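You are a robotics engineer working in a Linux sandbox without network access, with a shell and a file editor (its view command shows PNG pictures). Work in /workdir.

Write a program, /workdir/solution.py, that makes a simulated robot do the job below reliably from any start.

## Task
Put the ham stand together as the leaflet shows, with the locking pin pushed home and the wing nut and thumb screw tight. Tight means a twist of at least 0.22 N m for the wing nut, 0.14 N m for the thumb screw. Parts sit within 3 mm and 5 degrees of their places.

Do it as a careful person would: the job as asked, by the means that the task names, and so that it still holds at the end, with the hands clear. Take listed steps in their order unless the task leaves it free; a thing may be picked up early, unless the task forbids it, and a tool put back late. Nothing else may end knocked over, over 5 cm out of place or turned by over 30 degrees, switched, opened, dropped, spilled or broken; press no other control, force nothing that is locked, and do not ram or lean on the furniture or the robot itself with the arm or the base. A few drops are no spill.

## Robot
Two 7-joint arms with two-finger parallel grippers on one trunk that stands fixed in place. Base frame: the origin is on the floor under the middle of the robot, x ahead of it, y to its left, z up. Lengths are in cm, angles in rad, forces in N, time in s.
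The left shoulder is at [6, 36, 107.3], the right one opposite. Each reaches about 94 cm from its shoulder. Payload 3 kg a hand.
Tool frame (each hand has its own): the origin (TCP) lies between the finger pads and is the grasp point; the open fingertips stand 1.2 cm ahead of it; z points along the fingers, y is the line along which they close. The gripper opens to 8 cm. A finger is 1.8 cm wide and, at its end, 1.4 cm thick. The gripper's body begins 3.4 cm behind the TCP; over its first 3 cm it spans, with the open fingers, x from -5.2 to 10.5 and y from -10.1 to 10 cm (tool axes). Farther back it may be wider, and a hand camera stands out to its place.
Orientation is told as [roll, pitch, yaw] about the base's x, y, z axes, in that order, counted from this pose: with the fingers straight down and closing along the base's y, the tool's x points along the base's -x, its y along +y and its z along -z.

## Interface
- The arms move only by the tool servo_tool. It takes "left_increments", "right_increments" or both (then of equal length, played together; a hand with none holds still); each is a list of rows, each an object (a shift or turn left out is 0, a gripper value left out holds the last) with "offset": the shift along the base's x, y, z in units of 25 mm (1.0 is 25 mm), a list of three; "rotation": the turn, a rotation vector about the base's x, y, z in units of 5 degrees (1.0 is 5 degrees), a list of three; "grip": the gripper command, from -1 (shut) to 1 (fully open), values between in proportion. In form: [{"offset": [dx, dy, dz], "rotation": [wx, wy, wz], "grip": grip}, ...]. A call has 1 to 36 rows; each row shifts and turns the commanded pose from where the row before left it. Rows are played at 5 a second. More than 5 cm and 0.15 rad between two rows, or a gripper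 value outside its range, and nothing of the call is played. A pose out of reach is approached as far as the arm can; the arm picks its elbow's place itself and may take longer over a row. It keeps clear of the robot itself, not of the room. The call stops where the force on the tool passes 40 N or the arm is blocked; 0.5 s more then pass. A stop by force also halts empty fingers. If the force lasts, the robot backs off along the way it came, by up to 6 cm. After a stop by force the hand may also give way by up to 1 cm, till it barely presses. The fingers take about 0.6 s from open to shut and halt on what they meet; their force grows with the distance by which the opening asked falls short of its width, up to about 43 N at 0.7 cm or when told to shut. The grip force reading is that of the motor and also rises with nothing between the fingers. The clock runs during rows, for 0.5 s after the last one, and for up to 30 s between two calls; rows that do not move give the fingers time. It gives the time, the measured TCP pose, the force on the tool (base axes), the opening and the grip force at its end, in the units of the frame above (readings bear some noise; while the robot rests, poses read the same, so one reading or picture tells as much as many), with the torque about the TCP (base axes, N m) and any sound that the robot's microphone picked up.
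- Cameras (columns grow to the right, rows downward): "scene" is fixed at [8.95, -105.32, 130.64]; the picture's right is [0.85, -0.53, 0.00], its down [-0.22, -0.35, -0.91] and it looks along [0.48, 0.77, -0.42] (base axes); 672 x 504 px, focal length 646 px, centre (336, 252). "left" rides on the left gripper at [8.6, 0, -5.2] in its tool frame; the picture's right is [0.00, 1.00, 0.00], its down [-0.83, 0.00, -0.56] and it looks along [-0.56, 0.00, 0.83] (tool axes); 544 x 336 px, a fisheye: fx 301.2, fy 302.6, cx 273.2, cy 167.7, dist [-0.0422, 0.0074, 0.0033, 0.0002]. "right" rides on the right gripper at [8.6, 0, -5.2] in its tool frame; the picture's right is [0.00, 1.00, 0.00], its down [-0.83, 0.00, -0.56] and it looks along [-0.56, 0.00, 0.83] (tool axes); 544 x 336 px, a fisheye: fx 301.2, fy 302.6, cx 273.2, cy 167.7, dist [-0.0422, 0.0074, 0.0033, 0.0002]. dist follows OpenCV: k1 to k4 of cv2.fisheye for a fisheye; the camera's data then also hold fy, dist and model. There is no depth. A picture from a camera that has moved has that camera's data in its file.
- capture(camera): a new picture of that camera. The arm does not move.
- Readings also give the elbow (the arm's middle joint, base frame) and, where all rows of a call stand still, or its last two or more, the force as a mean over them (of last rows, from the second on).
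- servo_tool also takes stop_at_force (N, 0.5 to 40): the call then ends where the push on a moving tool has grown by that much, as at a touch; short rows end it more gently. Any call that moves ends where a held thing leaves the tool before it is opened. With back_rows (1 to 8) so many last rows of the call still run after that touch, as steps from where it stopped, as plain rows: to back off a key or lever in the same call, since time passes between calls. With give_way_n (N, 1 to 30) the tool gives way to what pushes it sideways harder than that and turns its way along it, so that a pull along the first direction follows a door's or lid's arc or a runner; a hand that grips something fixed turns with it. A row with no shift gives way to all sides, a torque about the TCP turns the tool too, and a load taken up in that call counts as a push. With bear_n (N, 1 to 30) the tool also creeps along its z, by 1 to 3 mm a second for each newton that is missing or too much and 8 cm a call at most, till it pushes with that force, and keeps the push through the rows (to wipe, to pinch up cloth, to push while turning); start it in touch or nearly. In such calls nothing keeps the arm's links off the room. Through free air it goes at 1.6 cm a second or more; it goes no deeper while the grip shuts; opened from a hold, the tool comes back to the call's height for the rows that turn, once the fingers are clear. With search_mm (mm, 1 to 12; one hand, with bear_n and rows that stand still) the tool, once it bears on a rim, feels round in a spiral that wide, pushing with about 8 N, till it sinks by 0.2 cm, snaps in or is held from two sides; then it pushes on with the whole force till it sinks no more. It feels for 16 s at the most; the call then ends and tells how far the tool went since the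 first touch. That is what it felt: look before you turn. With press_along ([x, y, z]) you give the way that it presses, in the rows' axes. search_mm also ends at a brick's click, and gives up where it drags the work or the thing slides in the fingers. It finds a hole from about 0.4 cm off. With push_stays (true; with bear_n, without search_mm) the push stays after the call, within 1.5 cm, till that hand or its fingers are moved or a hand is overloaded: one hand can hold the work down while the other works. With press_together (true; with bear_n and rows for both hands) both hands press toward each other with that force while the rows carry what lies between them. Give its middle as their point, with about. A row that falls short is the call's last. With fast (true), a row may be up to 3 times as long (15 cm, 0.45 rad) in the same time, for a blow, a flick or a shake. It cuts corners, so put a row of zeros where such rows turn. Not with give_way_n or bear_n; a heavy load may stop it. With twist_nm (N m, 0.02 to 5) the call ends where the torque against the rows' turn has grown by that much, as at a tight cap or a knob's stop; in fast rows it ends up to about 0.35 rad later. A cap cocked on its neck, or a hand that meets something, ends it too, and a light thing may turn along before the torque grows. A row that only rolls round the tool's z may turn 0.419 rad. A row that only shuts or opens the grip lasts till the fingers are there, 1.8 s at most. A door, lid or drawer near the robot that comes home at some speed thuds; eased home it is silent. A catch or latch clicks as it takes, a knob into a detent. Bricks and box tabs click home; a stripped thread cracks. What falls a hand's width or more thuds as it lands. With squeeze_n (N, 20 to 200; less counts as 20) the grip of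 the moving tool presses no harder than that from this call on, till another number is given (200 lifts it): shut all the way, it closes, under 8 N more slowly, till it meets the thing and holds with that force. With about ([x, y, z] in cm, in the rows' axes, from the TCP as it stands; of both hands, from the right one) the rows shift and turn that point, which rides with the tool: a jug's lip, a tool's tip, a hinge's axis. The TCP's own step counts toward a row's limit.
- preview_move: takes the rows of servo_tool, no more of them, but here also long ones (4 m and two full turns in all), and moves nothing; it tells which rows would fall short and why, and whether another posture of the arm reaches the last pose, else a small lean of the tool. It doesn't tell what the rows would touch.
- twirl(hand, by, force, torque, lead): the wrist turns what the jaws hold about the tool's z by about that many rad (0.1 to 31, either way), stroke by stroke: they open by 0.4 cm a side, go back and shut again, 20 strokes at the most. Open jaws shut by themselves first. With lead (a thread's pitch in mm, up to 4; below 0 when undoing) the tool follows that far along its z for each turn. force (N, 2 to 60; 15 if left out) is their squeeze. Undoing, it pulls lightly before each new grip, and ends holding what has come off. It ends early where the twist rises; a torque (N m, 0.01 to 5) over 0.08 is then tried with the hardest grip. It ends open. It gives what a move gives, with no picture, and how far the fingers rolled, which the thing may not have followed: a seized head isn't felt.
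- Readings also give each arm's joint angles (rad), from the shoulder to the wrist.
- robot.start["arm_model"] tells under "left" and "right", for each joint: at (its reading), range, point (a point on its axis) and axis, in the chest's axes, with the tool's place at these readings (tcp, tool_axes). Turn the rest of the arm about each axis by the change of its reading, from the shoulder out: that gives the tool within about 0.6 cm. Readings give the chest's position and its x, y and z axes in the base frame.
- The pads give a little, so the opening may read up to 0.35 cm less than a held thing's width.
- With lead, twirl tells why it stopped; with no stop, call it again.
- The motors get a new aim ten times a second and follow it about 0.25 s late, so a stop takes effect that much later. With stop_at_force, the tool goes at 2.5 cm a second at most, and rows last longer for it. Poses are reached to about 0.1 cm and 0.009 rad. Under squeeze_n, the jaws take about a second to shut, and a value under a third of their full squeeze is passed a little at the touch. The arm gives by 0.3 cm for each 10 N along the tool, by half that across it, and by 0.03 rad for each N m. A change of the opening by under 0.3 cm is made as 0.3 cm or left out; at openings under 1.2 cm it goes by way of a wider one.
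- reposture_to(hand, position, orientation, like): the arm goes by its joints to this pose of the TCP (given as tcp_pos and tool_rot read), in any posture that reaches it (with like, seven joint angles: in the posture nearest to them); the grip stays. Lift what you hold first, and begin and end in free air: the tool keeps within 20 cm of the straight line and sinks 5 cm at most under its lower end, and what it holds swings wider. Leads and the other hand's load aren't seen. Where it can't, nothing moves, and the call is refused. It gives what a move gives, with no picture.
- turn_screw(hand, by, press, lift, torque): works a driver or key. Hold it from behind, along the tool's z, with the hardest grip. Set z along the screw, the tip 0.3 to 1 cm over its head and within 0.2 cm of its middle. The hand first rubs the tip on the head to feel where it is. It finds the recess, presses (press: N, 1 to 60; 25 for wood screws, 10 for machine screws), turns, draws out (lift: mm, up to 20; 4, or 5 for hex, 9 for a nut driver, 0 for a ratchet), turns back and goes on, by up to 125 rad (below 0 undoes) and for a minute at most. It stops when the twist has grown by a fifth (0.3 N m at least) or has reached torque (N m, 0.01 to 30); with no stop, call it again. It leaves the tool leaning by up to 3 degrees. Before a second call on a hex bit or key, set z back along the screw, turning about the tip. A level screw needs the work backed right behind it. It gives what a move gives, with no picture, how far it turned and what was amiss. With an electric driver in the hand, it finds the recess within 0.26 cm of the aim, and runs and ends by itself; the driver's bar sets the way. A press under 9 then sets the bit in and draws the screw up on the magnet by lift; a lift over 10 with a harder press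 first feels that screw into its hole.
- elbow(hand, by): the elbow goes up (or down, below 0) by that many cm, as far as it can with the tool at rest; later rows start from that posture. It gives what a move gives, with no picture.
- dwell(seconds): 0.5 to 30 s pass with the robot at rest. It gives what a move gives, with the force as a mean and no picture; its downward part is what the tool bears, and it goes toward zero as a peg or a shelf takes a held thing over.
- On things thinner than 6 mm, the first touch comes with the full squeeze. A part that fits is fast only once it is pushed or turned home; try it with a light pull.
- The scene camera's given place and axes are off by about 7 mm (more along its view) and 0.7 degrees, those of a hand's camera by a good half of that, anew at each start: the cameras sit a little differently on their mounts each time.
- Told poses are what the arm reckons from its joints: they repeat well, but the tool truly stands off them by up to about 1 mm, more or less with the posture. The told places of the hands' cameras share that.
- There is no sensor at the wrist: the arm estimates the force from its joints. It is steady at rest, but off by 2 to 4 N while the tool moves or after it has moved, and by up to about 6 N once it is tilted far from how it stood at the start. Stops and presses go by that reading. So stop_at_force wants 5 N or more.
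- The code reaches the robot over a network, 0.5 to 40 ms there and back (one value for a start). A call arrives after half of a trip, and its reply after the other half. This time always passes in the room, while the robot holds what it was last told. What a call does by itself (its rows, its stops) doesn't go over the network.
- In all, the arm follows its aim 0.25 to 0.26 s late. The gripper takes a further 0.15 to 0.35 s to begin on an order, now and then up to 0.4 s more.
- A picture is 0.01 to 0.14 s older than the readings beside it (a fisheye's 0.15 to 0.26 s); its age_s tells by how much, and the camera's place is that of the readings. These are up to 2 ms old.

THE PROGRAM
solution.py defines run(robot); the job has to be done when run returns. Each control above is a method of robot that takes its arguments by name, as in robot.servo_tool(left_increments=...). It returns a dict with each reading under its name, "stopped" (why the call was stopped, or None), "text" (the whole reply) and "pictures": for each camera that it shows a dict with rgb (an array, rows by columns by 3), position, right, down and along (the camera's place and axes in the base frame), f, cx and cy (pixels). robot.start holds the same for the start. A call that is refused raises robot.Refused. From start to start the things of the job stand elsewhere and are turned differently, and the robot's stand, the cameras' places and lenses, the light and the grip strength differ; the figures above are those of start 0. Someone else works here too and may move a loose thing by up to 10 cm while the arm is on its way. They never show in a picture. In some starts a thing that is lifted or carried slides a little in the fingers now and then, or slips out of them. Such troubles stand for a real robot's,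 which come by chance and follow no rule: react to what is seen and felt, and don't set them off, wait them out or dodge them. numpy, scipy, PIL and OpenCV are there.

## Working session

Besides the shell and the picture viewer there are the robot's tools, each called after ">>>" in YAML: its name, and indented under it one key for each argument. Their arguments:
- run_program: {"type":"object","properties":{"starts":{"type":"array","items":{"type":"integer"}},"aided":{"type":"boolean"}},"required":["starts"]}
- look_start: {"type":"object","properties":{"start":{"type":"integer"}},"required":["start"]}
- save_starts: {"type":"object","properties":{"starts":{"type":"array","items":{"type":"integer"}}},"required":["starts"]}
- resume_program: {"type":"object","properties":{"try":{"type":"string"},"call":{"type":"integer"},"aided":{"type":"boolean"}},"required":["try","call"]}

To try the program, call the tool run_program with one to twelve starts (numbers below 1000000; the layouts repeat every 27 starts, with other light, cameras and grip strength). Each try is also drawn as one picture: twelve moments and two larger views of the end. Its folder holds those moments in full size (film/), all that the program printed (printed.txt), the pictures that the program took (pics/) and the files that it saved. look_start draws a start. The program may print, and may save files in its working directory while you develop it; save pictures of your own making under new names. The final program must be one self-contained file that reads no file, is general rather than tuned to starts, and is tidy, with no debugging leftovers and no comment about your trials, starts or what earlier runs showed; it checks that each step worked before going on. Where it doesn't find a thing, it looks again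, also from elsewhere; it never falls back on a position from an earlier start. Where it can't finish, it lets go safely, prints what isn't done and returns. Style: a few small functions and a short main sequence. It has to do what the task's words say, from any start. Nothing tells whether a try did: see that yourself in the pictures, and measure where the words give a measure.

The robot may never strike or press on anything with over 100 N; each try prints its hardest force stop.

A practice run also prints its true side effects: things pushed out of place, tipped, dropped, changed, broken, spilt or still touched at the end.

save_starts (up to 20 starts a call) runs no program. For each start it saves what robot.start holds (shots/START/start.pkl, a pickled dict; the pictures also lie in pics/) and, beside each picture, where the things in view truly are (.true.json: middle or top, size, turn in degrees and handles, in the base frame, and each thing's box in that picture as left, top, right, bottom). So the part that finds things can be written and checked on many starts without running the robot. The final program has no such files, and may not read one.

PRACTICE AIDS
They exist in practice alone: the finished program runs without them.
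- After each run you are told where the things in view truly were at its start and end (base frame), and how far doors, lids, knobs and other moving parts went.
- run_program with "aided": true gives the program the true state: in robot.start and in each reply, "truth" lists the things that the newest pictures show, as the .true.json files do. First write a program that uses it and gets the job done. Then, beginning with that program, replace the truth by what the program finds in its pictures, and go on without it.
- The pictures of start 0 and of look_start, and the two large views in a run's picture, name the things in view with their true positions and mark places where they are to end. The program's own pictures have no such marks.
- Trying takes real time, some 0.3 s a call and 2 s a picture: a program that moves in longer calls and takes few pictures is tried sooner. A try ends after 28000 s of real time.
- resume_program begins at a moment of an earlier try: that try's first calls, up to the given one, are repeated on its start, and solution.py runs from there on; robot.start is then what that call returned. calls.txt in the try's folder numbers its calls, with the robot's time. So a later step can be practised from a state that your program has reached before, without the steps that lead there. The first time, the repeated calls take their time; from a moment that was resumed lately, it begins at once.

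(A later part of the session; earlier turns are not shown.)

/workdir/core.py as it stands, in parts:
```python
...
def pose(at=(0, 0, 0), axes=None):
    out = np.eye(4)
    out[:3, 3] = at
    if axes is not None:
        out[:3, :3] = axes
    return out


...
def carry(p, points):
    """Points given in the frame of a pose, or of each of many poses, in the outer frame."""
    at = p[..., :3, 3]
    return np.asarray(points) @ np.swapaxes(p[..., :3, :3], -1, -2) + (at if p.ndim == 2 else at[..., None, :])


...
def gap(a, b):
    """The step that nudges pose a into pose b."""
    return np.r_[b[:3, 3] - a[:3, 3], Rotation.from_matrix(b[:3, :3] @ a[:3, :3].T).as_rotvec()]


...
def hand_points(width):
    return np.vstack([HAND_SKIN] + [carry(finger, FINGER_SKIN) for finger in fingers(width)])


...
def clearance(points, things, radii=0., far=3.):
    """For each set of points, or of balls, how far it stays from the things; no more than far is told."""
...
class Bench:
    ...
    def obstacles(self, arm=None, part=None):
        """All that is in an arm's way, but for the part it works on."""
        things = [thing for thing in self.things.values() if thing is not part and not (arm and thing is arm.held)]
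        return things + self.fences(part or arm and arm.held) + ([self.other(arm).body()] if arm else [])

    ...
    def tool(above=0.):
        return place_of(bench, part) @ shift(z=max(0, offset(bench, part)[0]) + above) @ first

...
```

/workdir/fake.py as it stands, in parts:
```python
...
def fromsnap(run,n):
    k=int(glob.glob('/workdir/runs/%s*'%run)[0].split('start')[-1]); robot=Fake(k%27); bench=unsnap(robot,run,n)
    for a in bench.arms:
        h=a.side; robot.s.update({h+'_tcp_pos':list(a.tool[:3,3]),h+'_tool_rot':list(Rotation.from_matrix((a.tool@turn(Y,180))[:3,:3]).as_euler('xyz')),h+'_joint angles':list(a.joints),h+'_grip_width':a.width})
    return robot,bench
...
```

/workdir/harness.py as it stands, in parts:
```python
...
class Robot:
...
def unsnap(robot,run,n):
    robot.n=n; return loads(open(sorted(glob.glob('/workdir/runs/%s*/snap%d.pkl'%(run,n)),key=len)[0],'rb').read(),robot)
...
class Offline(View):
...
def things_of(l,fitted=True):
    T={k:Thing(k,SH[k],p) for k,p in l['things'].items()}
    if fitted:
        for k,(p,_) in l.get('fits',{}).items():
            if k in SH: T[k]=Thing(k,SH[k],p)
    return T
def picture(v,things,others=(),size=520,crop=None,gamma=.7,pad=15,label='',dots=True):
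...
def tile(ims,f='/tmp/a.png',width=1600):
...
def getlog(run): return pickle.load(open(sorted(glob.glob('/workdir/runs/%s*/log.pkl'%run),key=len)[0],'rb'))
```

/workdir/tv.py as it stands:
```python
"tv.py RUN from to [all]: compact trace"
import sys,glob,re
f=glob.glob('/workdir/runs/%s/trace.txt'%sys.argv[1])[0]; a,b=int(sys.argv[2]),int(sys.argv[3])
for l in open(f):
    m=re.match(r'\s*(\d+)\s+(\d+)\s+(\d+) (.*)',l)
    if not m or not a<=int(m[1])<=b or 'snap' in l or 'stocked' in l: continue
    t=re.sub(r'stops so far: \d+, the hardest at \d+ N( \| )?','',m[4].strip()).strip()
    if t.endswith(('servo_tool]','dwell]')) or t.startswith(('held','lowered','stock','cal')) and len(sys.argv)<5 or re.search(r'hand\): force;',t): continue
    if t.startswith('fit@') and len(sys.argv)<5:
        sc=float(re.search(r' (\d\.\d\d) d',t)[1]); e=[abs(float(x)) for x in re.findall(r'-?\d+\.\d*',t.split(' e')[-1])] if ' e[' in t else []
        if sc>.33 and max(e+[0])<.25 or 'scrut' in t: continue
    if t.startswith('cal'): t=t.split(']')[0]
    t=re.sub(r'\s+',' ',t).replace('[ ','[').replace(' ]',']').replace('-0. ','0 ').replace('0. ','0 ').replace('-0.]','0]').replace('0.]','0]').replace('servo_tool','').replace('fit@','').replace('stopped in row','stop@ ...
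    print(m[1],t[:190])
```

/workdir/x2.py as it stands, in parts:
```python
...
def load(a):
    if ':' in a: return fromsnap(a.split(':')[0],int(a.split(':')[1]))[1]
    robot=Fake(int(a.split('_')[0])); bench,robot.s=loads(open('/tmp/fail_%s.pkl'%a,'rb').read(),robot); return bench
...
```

```bash
cd /workdir; python tv.py 030_start0 0 200 all; echo; python tv.py 030_start1 0 200 all; echo;  python tv.py 030_start2 0 200 all; echo; python tv.py 030_start10 50 200 all
```

```text
0 INSTALL upright
0 pick upright left cost 0.6 w3.00 at [-1. 0 19.2] z [0 0 -1.] to [63. 0 81.]
5 seize v0 upright 0.58 d[0 -0.07 0] [0 0 0.1] e[0 0 0.1]
13 pick v1 upright 0.62 d[0.01 -0.01 0.02] [0 0.1 0] e[0 -0.1 0.1]
13 held 3.0 tilt 0
16 align v2 upright 0.49 d[0 0 0] [0 0 0] e[0 -0.2 0.1]
16 align v2 base 0.63 d[0 -0.1 0.01] [-0.1 0 0.1] e[0 -0.1 0]
19 align v3 upright 0.49 d[0 -0.01 0] [0 0 0] e[0 -0.1 0.1]
19 align v3 base 0.63 d[0 0.02 0] [0 0 0] e[0 -0.1 0]
27 bear left 5 [0.03 -0.01 0] [0 0.1 0] [[-2.6, 1.2, 2.7]] [0.05 0.06 0.25]
27 lowered [0 0 0] [0 0 0]
31 inspect v4 upright 0.42 d[0.01 -0.04 -0.01] [-0.1 0.1 0.1] e[0 -0.2 0.1]
31 inspect v4 base 0.60 d[0.02 0.04 -0.01] [0 0 0] e[0 0 0]
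31 inspected [0.01 0.11 0.17]
31 INSTALL pin
31 pick pin left cost 8.3 w1.96 at [0.35 0 7.] z [-0.87 0 -0.5] to [65. 0 85.]
35 seize v5 pin 0.57 d[-0.01 -0.02 0.02] [0.1 0 0] e[0 0 0]
43 pick v6 pin 0.53 d[-0.02 -0.01 -0.01] [0.7 0.8 -0.4] e[-0.1 0 0]
43 held 1.86 tilt 30
46 align v7 pin 0.54 d[-0.06 0 -0.09] [0.7 -0.6 0.1] e[-0.1 -0.1 0.1]
46 align v7 base 0.48 d[0.18 0.13 0.04] [0 0 -0.3] e[0.2 0.1 0.1]
49 align v8 pin 0.59 d[-0.06 0 0] [-0.1 0.1 0.1] e[-0.2 0 0.2]
49 align v8 base 0.45 d[0.12 0.1 -0.02] [0 -0.1 0.1] e[0.3 0.2 0]
54 seize v9 upright 0.48 d[-0.02 0.13 0.01] [0 -0.1 -0.2] e[-0.1 0 0.1]
61 bear right 18 [0.13 -0.01 0] [0.3 0.1 0] [[1.5, 0.8, 1.0], [-0.2, -2.0, 17.5]]
63 align v10 pin 0.58 d[0.03 -0.01 0.01] [0.1 -0.3 -0.2] e[-0.1 0 0.2]
63 align v10 base 0.40 d[-0.02 0 0] [-0.1 -0.1 -0.1] e[0.3 0.2 0]
66 align v11 pin 0.57 d[-0.02 0 0.01] [0.4 -0.1 0] e[-0.2 -0.1 0.2]
66 align v11 base 0.40 d[-0.04 -0.02 0.01] [0 0 -0.2] e[0.3 0.2 0.1]
73 bear left 10 [0.02 0.01 -0.01] [0 0 0] [[-9.8, -8.2, -0.1], [0.6, -1.4, 17.2]] [5.68 0.02 0.32]
74 [74 ] the left tool went since the first touch: [0.72, -0.52, -0.31]
74 bear left 10 3 [0.73 -0.54 -0.35] [3. 0.9 3.4] [[-6.2, -6.4, -4.5], [-0.2, 0.3, 18.5]] [5. 0.47 3.28]
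75 bear left 16 [0.78 0.09 0.06] [-0.1 0.1 0.2] [[-15.0, -5.5, -2.0], [0.2, 0.3, 18.0]] [4.22 0.41 3.49]
76 [76 ] the left tool went since the first touch: [0.36, -0.34, 0.03]
76 bear left 16 3 [0.37 -0.33 0.03] [1.6 -0.5 3.6] [[-8.0, -1.0, 0.2], [0.6, 0.2, 17.5]] [3.9 0.28 7.02]
77 bear left 22 [0.37 0.05 -0.03] [0.2 0.1 -0.3] [[-21.6, 2.8, 0.1], [4.0, 0.4, 17.7]] [3.53 0.32 6.73]
78 bear left 27 [0.64 0.09 -0.1] [0 0.2 0] [[-24.7, 4.8, -1.6], [9.6, 2.1, 17.1]] [2.89 0.45 6.75]
79 pin the pin does not go in
79 at run:11 install:1572 lock:1433
84 align v12 pin 0.31 d[0.22 0.04 -0.04] [0.6 -1.9 -1.3] e[0.7 0.1 0.1]
84 align v12 board 0.39 d[0.05 0 0.03] [0.1 -0.1 0.1] e[0 0 0]
84 align v12 pin 0.32 d[0 0 0] [0 0 0] e[0.7 0.1 0.1]
87 align v13 pin 0.27 d[0 0 0] [0 0 0] e[0.6 0 0]
87 align v13 board 0.47 d[0 -0.03 -0.01] [0 0 -0.1] e[0 0 0]
87 align v13 pin 0.26 d[0 0 0] [0 0 0] e[0.6 0 0]
95 bear left 5 [0 -0.01 -0.19] [0 0 0] [[1.6, 2.4, 5.5], [0.4, -1.6, 0.7]] [-1.08 21.87 3.25]
95 lowered [0 0 0] [0 0 0]
99 put_down v14 pin 0.60 d[-0.69 0 0.02] [-0.8 0.2 0.3] e[-0.1 -0.1 0.1]
101 INSTALL collar
101 pick collar left cost 0.6 w2.20 at [3.05 0 7.1] z [0 0 -1.] to [63. -2. 101.]
106 seize v15 collar 0.67 d[-0.02 -0.02 0.01] [0 0 0.1] e[0 0 0.1]
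114 pick v16 collar 0.60 d[0.03 -0.03 0.04] [0 0.3 -0.1] e[-0.1 -0.1 0.1]
114 held 2.17 tilt 0
117 align v17 collar 0.52 d[0.02 0.01 0.01] [0.1 -0.2 -0.2] e[0 0 0.2]
117 align v17 upright 0.44 d[0.46 -0.08 0] [0.4 0.8 -0.2] e[-0.2 0 0.1]
120 align v18 collar 0.52 d[-0.01 0 0] [0.1 -0.1 -0.1] e[0 0 0.2]
120 align v18 upright 0.52 d[0.01 -0.03 -0.04] [0 -0.4 -0.2] e[-0.2 0 0]
124 lowered [0 0 0] [0 0 0]
128 inspect v19 collar 0.62 d[-0.05 0.03 0.13] [-0.2 -0.3 0.2] e[0 -0.1 0.2]
128 inspect v19 upright 0.49 d[-0.03 0.01 0.01] [0 -0.1 0.1] e[-0.2 0 0]
128 inspected [0.12 0.02 0.3]
128 INSTALL thumb screw
128 pick thumb screw left cost 0.7 w2.90 at [0 0 3.95] z [0 0 -1.] to [64. -6. 107.]
132 seize v20 thumb screw 0.20 d[0 0 0] [0 0 0] e[0 0 0]
132 thumb screw the thumb screw is not where it was
132 at run:11 install:1572 drive_in:1519 offer:1346 fetch:1307 pick:1205 take:1199 seize:1180
138 clock 262 real 434

5 slide_base v0 base 0.50 d[0.01 -0.02 0] [0 0 0] e[0 0 0]
14 slide_base v1 base 0.15 d[0 0 0] [0 0 0] e[-1.8 -0.1 0.4]
14 slide_base v1 base 0.24 d[0 0 0] [0 0 0] e[-0.4 -0.1 0.4]
14 slide_base v1 base 0.10 d[0 0 0] [0 0 0] e[-3.3 0 0.4]
14 slide_base v1 base 0.24 d[0 0 0] [0 0 0] e[1. 0.1 0.4]
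14 slide_base v1 base 0.09 d[0 0 0] [0 0 0] e[-4.6 0.2 0.4]
14 slide_base v1 base 0.12 d[0 0 0] [0 0 0] e[2.3 0.4 0.4]
14 slide_base v1 base 0.09 d[0 0 0] [0 0 0] e[-6. 0.6 0.4]
14 slide_base v1 base 0.13 d[0 0 0] [0 0 0] e[3.7 0.9 0.4]
14 slide_base v1 base 0.07 d[0 0 0] [0 0 0] e[-7.3 1.1 0.4]
14 the base does not slide
14 at run:7 slide_base:1401
16 clock 29 real 34

5 slide_base v0 base 0.46 d[-0.03 -0.07 0] [0 0 0.1] e[0 0 0]
11 slide_base v1 base 0.40 d[-1.05 0.24 -0.05] [0.1 -0.1 6.4] e[0 0 0.1]
11 slide_base v1 base 0.44 d[0.33 -0.12 -0.05] [0.3 -0.1 0.3] e[0 0 0.1]
11 slide_base v1 base 0.08 d[0 0 0] [0 0 0] e[2.3 -0.7 0.1]
11 slide_base v1 base 0.13 d[0 0 0] [0 0 0] e[-1.7 0.3 0.1]
11 slide_base v1 base 0.09 d[0 0 0] [0 0 0] e[3.6 -1.4 0.1]
11 slide_base v1 base 0.13 d[0 0 0] [0 0 0] e[-3.2 0.4 0.1]
11 slide_base v1 base 0.08 d[0 0 0] [0 0 0] e[4.8 -2.1 0.1]
11 slide_base v1 base 0.12 d[0 0 0] [0 0 0] e[-4.6 0.3 0.1]
11 slide_base v1 base 0.07 d[0 0 0] [0 0 0] e[5.9 -3. 0.1]
14 slide_base v2 base 0.09 d[0 0 0] [0 0 0] e[2.6 -2. -0.1]
14 slide_base v2 base 0.14 d[0 0 0] [0 0 0] e[1.5 -1. -0.1]
14 slide_base v2 base 0.08 d[0 0 0] [0 0 0] e[3.5 -3. -0.1]
14 slide_base v2 base 0.28 d[0 0 0] [0 0 0] e[0.3 -0.2 -0.1]
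14 slide_base v2 base 0.07 d[0 0 0] [0 0 0] e[4.4 -4.1 -0.1]
14 slide_base v2 base 0.27 d[0 0 0] [0 0 0] e[-0.9 0.4 -0.1]
14 slide_base v2 base 0.07 d[0 0 0] [0 0 0] e[5.1 -5.3 -0.1]
14 slide_base v2 base 0.13 d[0 0 0] [0 0 0] e[-2.2 1. -0.1]
14 slide_base v2 base 0.08 d[0 0 0] [0 0 0] e[5.7 -6.6 -0.1]
14 the base does not slide
14 at run:7 slide_base:1401
18 clock 36 real 52

52 align v8 collar 0.54 d[0.01 0 0.02] [0 0 0] e[-0.1 -0.1 0.1]
52 align v8 upright 0.53 d[0.01 -0.01 -0.02] [-0.1 0 0.3] e[-0.1 -0.1 0]
59 lowered [0 0 0] [0 0 0]
63 inspect v9 collar 0.52 d[0.05 0.05 0.18] [0.4 0.6 0.1] e[-0.1 -0.1 0.2]
63 inspect v9 upright 0.38 d[-0.03 0.07 0] [-0.1 0 0.1] e[-0.1 0 0]
63 inspected [0.18 0.05 0.79]
63 INSTALL thumb screw
63 pick thumb screw right cost 18.0 w0.72 at [-0.68 0 1.48] z [0.97 0 -0.26] to [68. -25. 83.]
68 seize v10 thumb screw 0.39 d[0.03 0.1 0] [-0.1 0 0] e[0 0 0.1]
71 thumb screw the hand met something on its way to the thumb screw
71 at run:11 install:1572 drive_in:1519 offer:1346 fetch:1307 pick:1205 take:1199 seize:1187
77 clock 127 real 175
```

View /workdir/runs/030_start2/film.png

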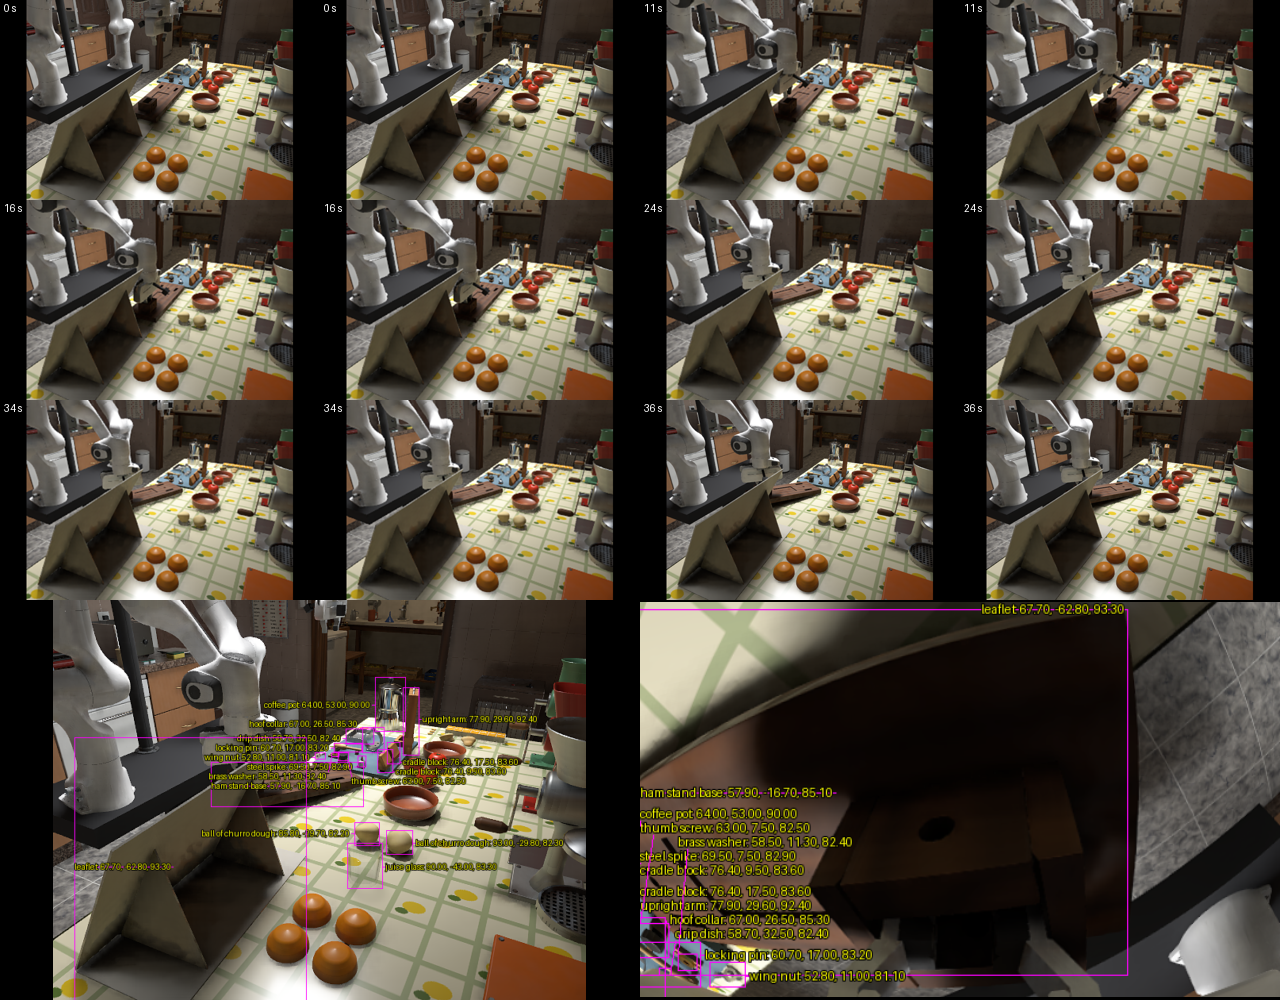

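```bash
cd /workdir; cat v1.py; python v1.py 030_start0 "[7,8,10,11]" 780 400
```

```text
from harness import *
L=getlog(sys.argv[1]); ims=[]; size=int(sys.argv[3]) if len(sys.argv)>3 else 530
for i in eval(sys.argv[2]):
    l=L[i]; v=Offline(l); T=things_of(l); f=[T[k] for k in l.get('fits',{}) if k in T]
    crop=[t for t in f if t.name not in('base','board','upright')] if len(sys.argv)>4 else None
    ims.append(picture(v,f,T.values(),size,crop or None,pad=int(sys.argv[4]) if len(sys.argv)>4 else 0,label='%d n%d %s %s'%(i%len(L),l['n'],l['side'],l['tag'])))
tile(ims); print(len(L))
21
```

View /tmp/a.png

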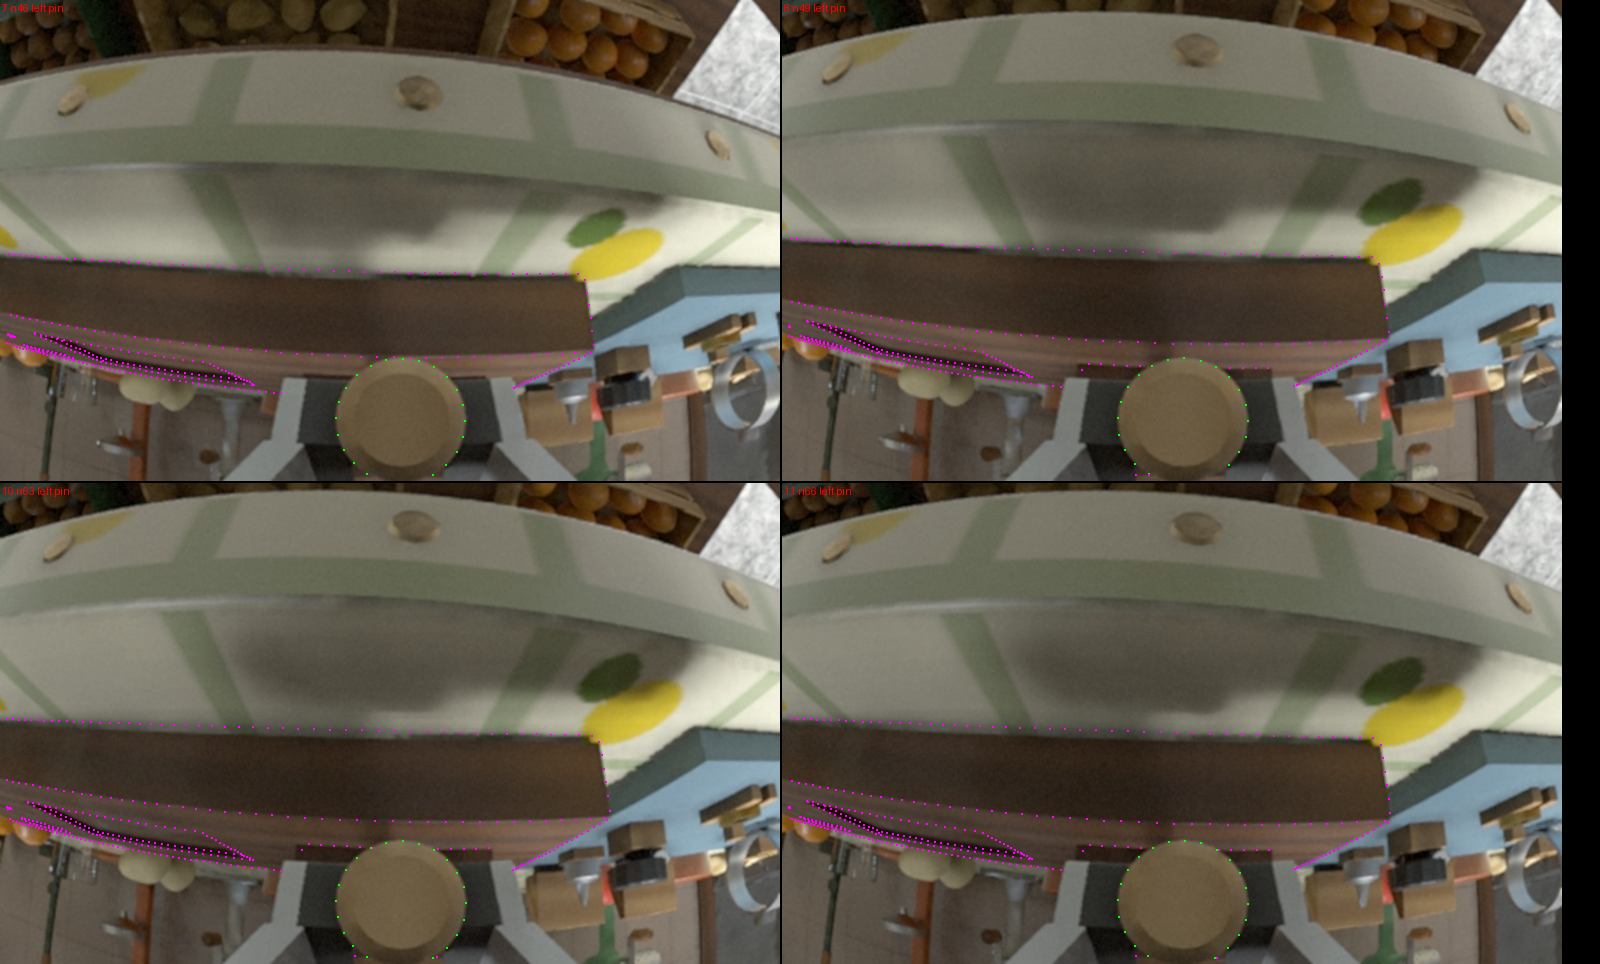

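```bash
cd /workdir; cat > /tmp/v.py <<'E'
from harness import *
ims=[]
for run,i,name in (('030_start0',20,'thumb screw'),('030_start10',10,'thumb screw')):
    l=getlog(run)[i]; v=Offline(l); T=things_of(l,False)
    ims.append(picture(v,[T[name]],T.values(),520,[T[name]],pad=40)); ims.append(picture(v,[T[name]],T.values(),520,[T[name]],pad=40,dots=False)); ims.append(picture(v,[T[name]],T.values(),520))
for run,i in (('030_start1',1),('030_start2',1),('030_start2',2)):
    l=getlog(run)[i]; v=Offline(l); T=things_of(l,False); ims.append(picture(v,[],T.values(),520,gamma=.5))
tile(ims)
E
cp /tmp/v.py v3.py; python v3.py; sed -n 68,73p runs/030_start10/calls.txt | cut -c1-250; sed -n 5,16p runs/030_start1/calls.txt | cut -c1-200
```

```text
68 108.1 s capture
69 109.1 s servo_tool
70 110.2 s servo_tool
71 111.9 s servo_tool
72 113.3 s servo_tool
73 115.2 s servo_tool
5 10.2 s capture
6 12.0 s servo_tool
7 12.8 s servo_tool
8 13.5 s servo_tool
9 14.2 s servo_tool
10 15.0 s servo_tool
11 16.9 s servo_tool
12 19.0 s servo_tool
13 20.1 s dwell
14 20.1 s capture
15 26.8 s servo_tool
16 28.7 s servo_tool
```

View /tmp/a.png

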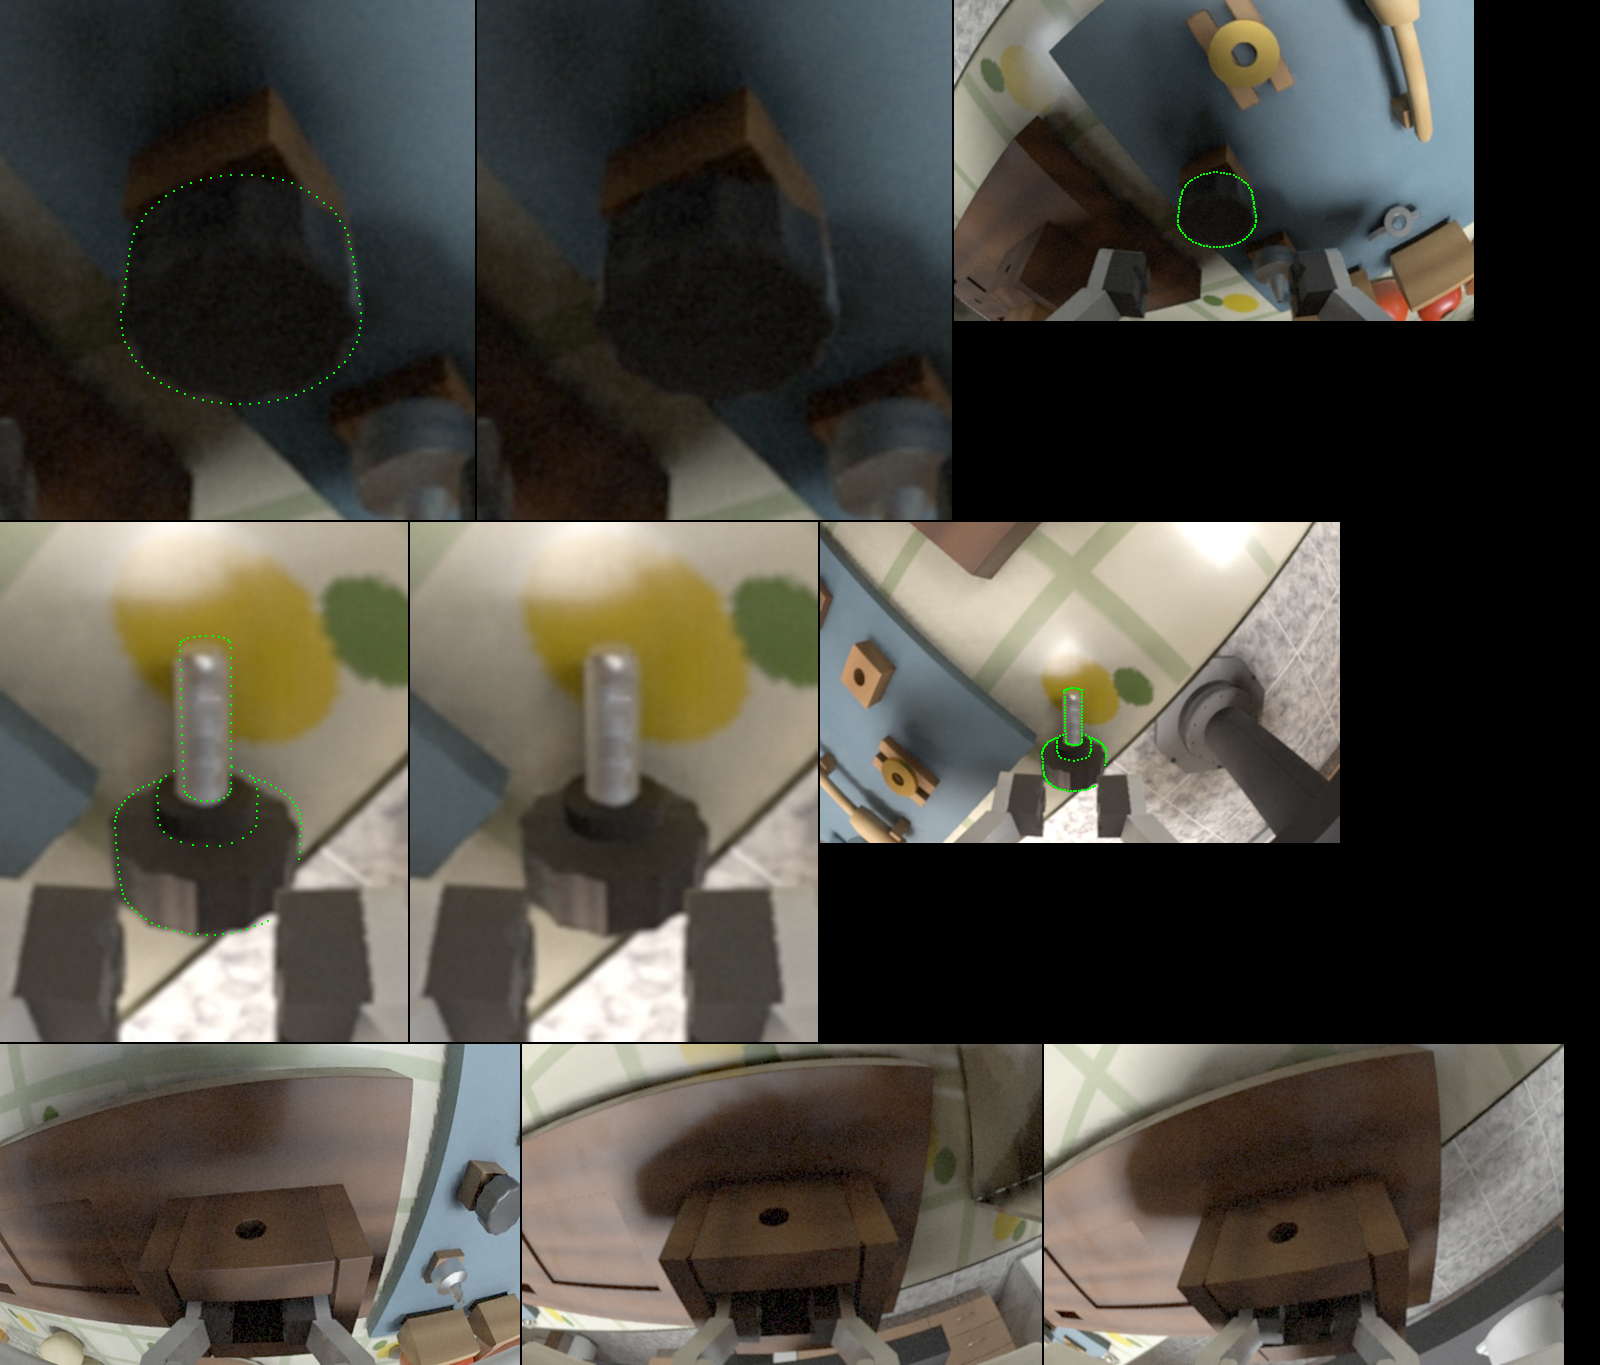

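```bash
cd /workdir; grep -E "^\s*(6[89]|7[0-3]) " runs/030_start10/trace.txt | cut -c1-400; grep -E "^\s*(6[6-9]|7[0-2]) " runs/030_start0/trace.txt | grep -v fit@| cut -c1-300; grep -E "^\s*([5-9]|1[0-6]) " runs/030_start1/trace.txt | grep -v fit@| cut -c1-300;  grep -E "^\s*([5-9]|1[0-6]) " runs/030_start2/trace.txt | grep -v fit@| cut -c1-300; cat > /tmp/v.py <<'E'
from harness import *
b=unsnap(Robot.__new__(Robot),'030_start10',71) if 0 else None
from fake import *
r,b=fromsnap('030_start10',71); a=b.arms[1]; p=b.things['thumb screw']; print(a.tool.round(2),a.width,gap(a.tool,a.shunned[-1]).round(2),p.pose.round(2), carry(p.pose,p.shape.corners)[:,2].min())
pts=carry(a.shunned[-1],hand_points(a.width)); print(pts[:,2].min()); print({t.name:clearance(pts[None],[t]).round(2) for t in b.obstacles(a)})
for run,n in (('030_start1',14),('030_start2',14)):
    r,b=fromsnap(run,n); a=b.arms[1]; print(a.tool.round(3),a.width)
E
cp /tmp/v.py v3.py; python v3.py
```

```text
  68  108  156     fit@seize v10 thumb screw 0.39 d[0.03 0.1  0.  ] [-0.1 -0.   0. ] e[ 0.  -0.   0.1]
  71  112  160    [71 servo_tool] stopped in row 5 (right hand): force; 
  71  112  160 thumb screw the hand met something on its way to the thumb screw
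  71  112  160    at run:11 install:1572 drive_in:1519 offer:1346 fetch:1307 pick:1205 take:1199 seize:1187
  71  112  160 == snap 71 trouble
  14   20   23 the base does not slide
  14   20   23    at run:7 slide_base:1401
  14   20   23 == snap 14 trouble
  16   29   34 clock 29 real 34
  14   25   34 the base does not slide
  14   25   34    at run:7 slide_base:1401
  14   25   34 == snap 14 trouble
[[ 0.62 -0.75  0.22 58.29]
 [-0.71 -0.66 -0.25  7.63]
 [ 0.33  0.   -0.94 82.83]
 [ 0.    0.    0.    1.  ]] 1.84 [ 0.11 -0.16 -0.5  -0.   -0.    0.  ] [[ 0.05 -0.75 -0.66 59.41]
 [-0.06 -0.66  0.75  6.32]
 [-1.    0.   -0.08 81.77]
 [ 0.    0.    0.    1.  ]] 79.9742714626679
80.85194158409041
{'board': array([-0.03]), 'base': array([3.]), 'upright': array([3.]), 'pin': array([3.]), 'spike': array([3.]), 'first block': array([3.]), 'second block': array([3.]), 'washer': array([2.25]), 'collar': array([3.]), 'thumb screw': array([0.17]), 'wing nut': array([3.]), 'dish': array([3.]), 'fence': array([3.]), 'left arm': array([3.])}
[[ -1.      0.021   0.007  65.62 ]
 [  0.021   1.     -0.002 -19.84 ]
 [ -0.007  -0.002  -1.     87.13 ]
 [  0.      0.      0.      1.   ]] 1.95
[[  0.722  -0.692   0.001  51.63 ]
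 [ -0.692  -0.722   0.001 -28.32 ]
 [ -0.     -0.002  -1.     86.58 ]
 [  0.      0.      0.      1.   ]] 1.87
```

```bash
cd /workdir; cat lay.py | head -60; python - <<'E'
import json,glob
for s in (8,10,14,26,35,37):
    for f in glob.glob(f'/workdir/shots/{s}/pics/*.true.json'):
        d=json.load(open(f)); d=d if isinstance(d,list) else d.get('things',d)
        t=[t for t in d if 'screw' in t['name']]
        if t: print(s,{k:v for k,v in t[0].items() if k!='box'}); break
E
grep -h "thumb" runs/026*/printed.txt | cut -c1-200 | head; sed -n 1,40p runs/026*/printed.txt | cut -c1-160
```

```text
"true layouts from saved shots (dev only)"
import json,glob,pickle
from core import *
NAMES={'ham stand base':'base','upright arm':'upright','locking pin':'pin','steel spike':'spike','drip dish':'dish','hoof collar':'collar','brass washer':'washer','wing nut':'wing nut','thumb screw':'thumb screw','ham stand parts board':'board','cradle block':'block'}
SH={'base':BASE,'board':BOARD,'block':BLOCK,**{n:k[0] for n,k in LEAFLET.items()}}
def truepose(t):
    n=NAMES[t['name']]; sh=SH[n]; R=turn(Z,t['yaw'])@turn(X,t.get('tilt',0))
    if n=='pin': R=turn(Z,t['yaw'])@turn(X,90)
    return shift(*t['centre'])@R@shift(*-sh.middle)
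def truths(s):
    T={}
    for k in (s,s+27,s-27):
      for f in glob.glob(f'/workdir/shots/{k}/pics/*.true.json'):
        for t in json.load(open(f))['things']:
            if t['name'] in NAMES: T.setdefault((t['name'],round(t['centre'][1]/4) if 'block' in t['name'] else 0),t)
    return list(T.values())
def layout(s):
    out={}
    for t in sorted(truths(s),key=lambda t:t['centre'][1]):
        n=NAMES[t['name']]; m=n if n!='block' else ('first block' if 'first block' not in out else 'second block')
        out[m]=Thing(m,SH[n],truepose(t))
    for (k,n),p in pickle.load(open('/workdir/leaning.pkl','rb')).items():
        if k==s: out[n].pose=p
    return out
8 {'name': 'thumb screw', 'centre': [55.6, -6.9, 81.1], 'size': [3.0, 3.0, 4.2], 'yaw': 174.0, 'tilt': 69, 'foot_top_z': [78.6, 83.6]}
10 {'name': 'thumb screw', 'centre': [58.0, 7.9, 81.5], 'size': [3.0, 3.0, 4.2], 'yaw': -147.0, 'tilt': 94, 'foot_top_z': [79.4, 83.7]}
14 {'name': 'thumb screw', 'centre': [58.2, -4.3, 81.6], 'size': [3.0, 3.0, 4.2], 'yaw': -159.0, 'tilt': 96, 'foot_top_z': [79.5, 83.8]}
26 {'name': 'thumb screw', 'centre': [58.5, -7.9, 81.7], 'size': [3.0, 3.0, 4.2], 'yaw': 170.0, 'tilt': 99, 'foot_top_z': [79.9, 83.5]}
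35 {'name': 'thumb screw', 'centre': [55.6, -6.9, 81.1], 'size': [3.0, 3.0, 4.2], 'yaw': 174.0, 'tilt': 69, 'foot_top_z': [78.6, 83.6]}
37 {'name': 'thumb screw', 'centre': [58.0, 7.9, 81.5], 'size': [3.0, 3.0, 4.2], 'yaw': -147.0, 'tilt': 94, 'foot_top_z': [79.4, 83.7]}
 pick thumb screw right [0.29] [-0.11 -0.09  0.01  0.    0.   -0.  ]
 pick thumb screw left [0.25] [-0.09  0.07  0.   -0.    0.    0.  ]
[0.443 0.495] [ 0.241  0.198  0.065 -0.019 -0.007  0.124] [ 0.042  0.02   0.008 -0.002  0.004 -0.   ]
 pick thumb screw right [0.29] [-0.11 -0.09  0.01  0.    0.   -0.  ]
 held None 0.6 [0.26] [-0.024  0.015 -0.037  0.     0.007  0.004]
 down [0.2] [ 0.006  0.011  0.009 -0.    -0.004  0.003]
 stood None [-0.01  0.01 -0.11  0.   -0.    0.  ] [1.7 1.2 3.1]
 pick thumb screw left [0.25] [-0.09  0.07  0.   -0.    0.    0.  ]
 held None 2.85 [0.22] [ 0.06  -0.015  0.098  0.001 -0.035 -0.003]
 hover [0.2  0.64] [-0.013 -0.005  0.005 -0.    -0.004  0.   ] [-0.043 -0.011 -0.045  0.001  0.004  0.012]
 hover [0.22 0.64] [-0.037 -0.    -0.004  0.    -0.007 -0.001] [-0.046  0.003  0.012 -0.001  0.002  0.002]
tilt -0.7404821724251724
bear [ 0.01  0.03  2.01  0.16 -0.24  0.08] [-2.1  0.1  4.3]
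[([73.3, -6.9, 111.0], 62.0, 6)]
   [328 servo_tool] heard: thud
[([73.3, -36.5, 82.3], -49.0, 170)]
== snap 331 screw set
right 150 right
[0.541 0.182] [ 0.04 -0.07  2.03 -1.52 -1.07  0.05]
[-0.07 -0.09  2.02 -1.47 -0.78 -0.18]
0 581.8 0.04 200 [ 1.8  1.3 -0.6] -0.1
1 589.6 0.0 201 [-0.5  1.2  1. ] -0.23
2 597.5 0.0 200 [1.2 0.7 2. ] -0.09
h 1.8012880493066823 [0.082] [-0.04  0.01  1.88 -0.04  0.12  0.04] [([73.3, -36.5, 82.3], -49.0, 170)]
3 606.1 0.0 201 [-0.1  2.1  1.7] -0.2
4 614.0 0.0 200 [ 0.3 -0.4 -0.9] -0.27
5 622.0 0.0 200 [ 0.5  1.  -0.7] -0.06
h 1.671149287431909 [0.11] [ 0.02 -0.01  1.6  -0.37 -0.05 -0.  ] [([73.3, -36.5, 82.3], -49.0, 170)]
6 631.2 0.0 200 [1.7 1.1 0.8] -0.19
7 639.3 0.0 201 [ 0.1 -0.3  0.6] -0.17
8 647.4 0.0 200 [-0.1  2.6  0.5] -0.1
h 1.3912882299101317 [0.105] [ 0.01 -0.01  1.35 -0.06  0.09 -0.  ] [([73.3, -36.5, 82.3], -49.0, 170)]
9 656.2 0.02 200 [ 1.3  0.9 -0.1] -0.26
10 664.3 0.06 201 [0.4 0.  0.8] -0.15
11 672.2 0.0 201 [0.4 1.1 1.4] -0.42
h 1.1410694288825276 [0.111] [-0.    0.    1.06 -0.06  0.35 -0.01] [([73.3, -36.5, 82.3], -49.0, 170)]
12 681.2 0.0 201 [0.9 1.7 0.7] -0.16
13 689.1 0.0 201 [1.3 3.  0. ] -0.26
14 697.0 0.0 200 [-1.3  2.3  0.1] -0.2
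h 0.8511088299026591 [0.092] [ 0.   -0.    0.81 -0.03  0.18 -0.01] [([73.3, -36.5, 82.3], -49.0, 170)]
15 705.9 0.0 200 [ 1.8  1.2 -0.1] -0.14
16 714.2 0.0 201 [0.7 1.1 0. ] -0.21
```

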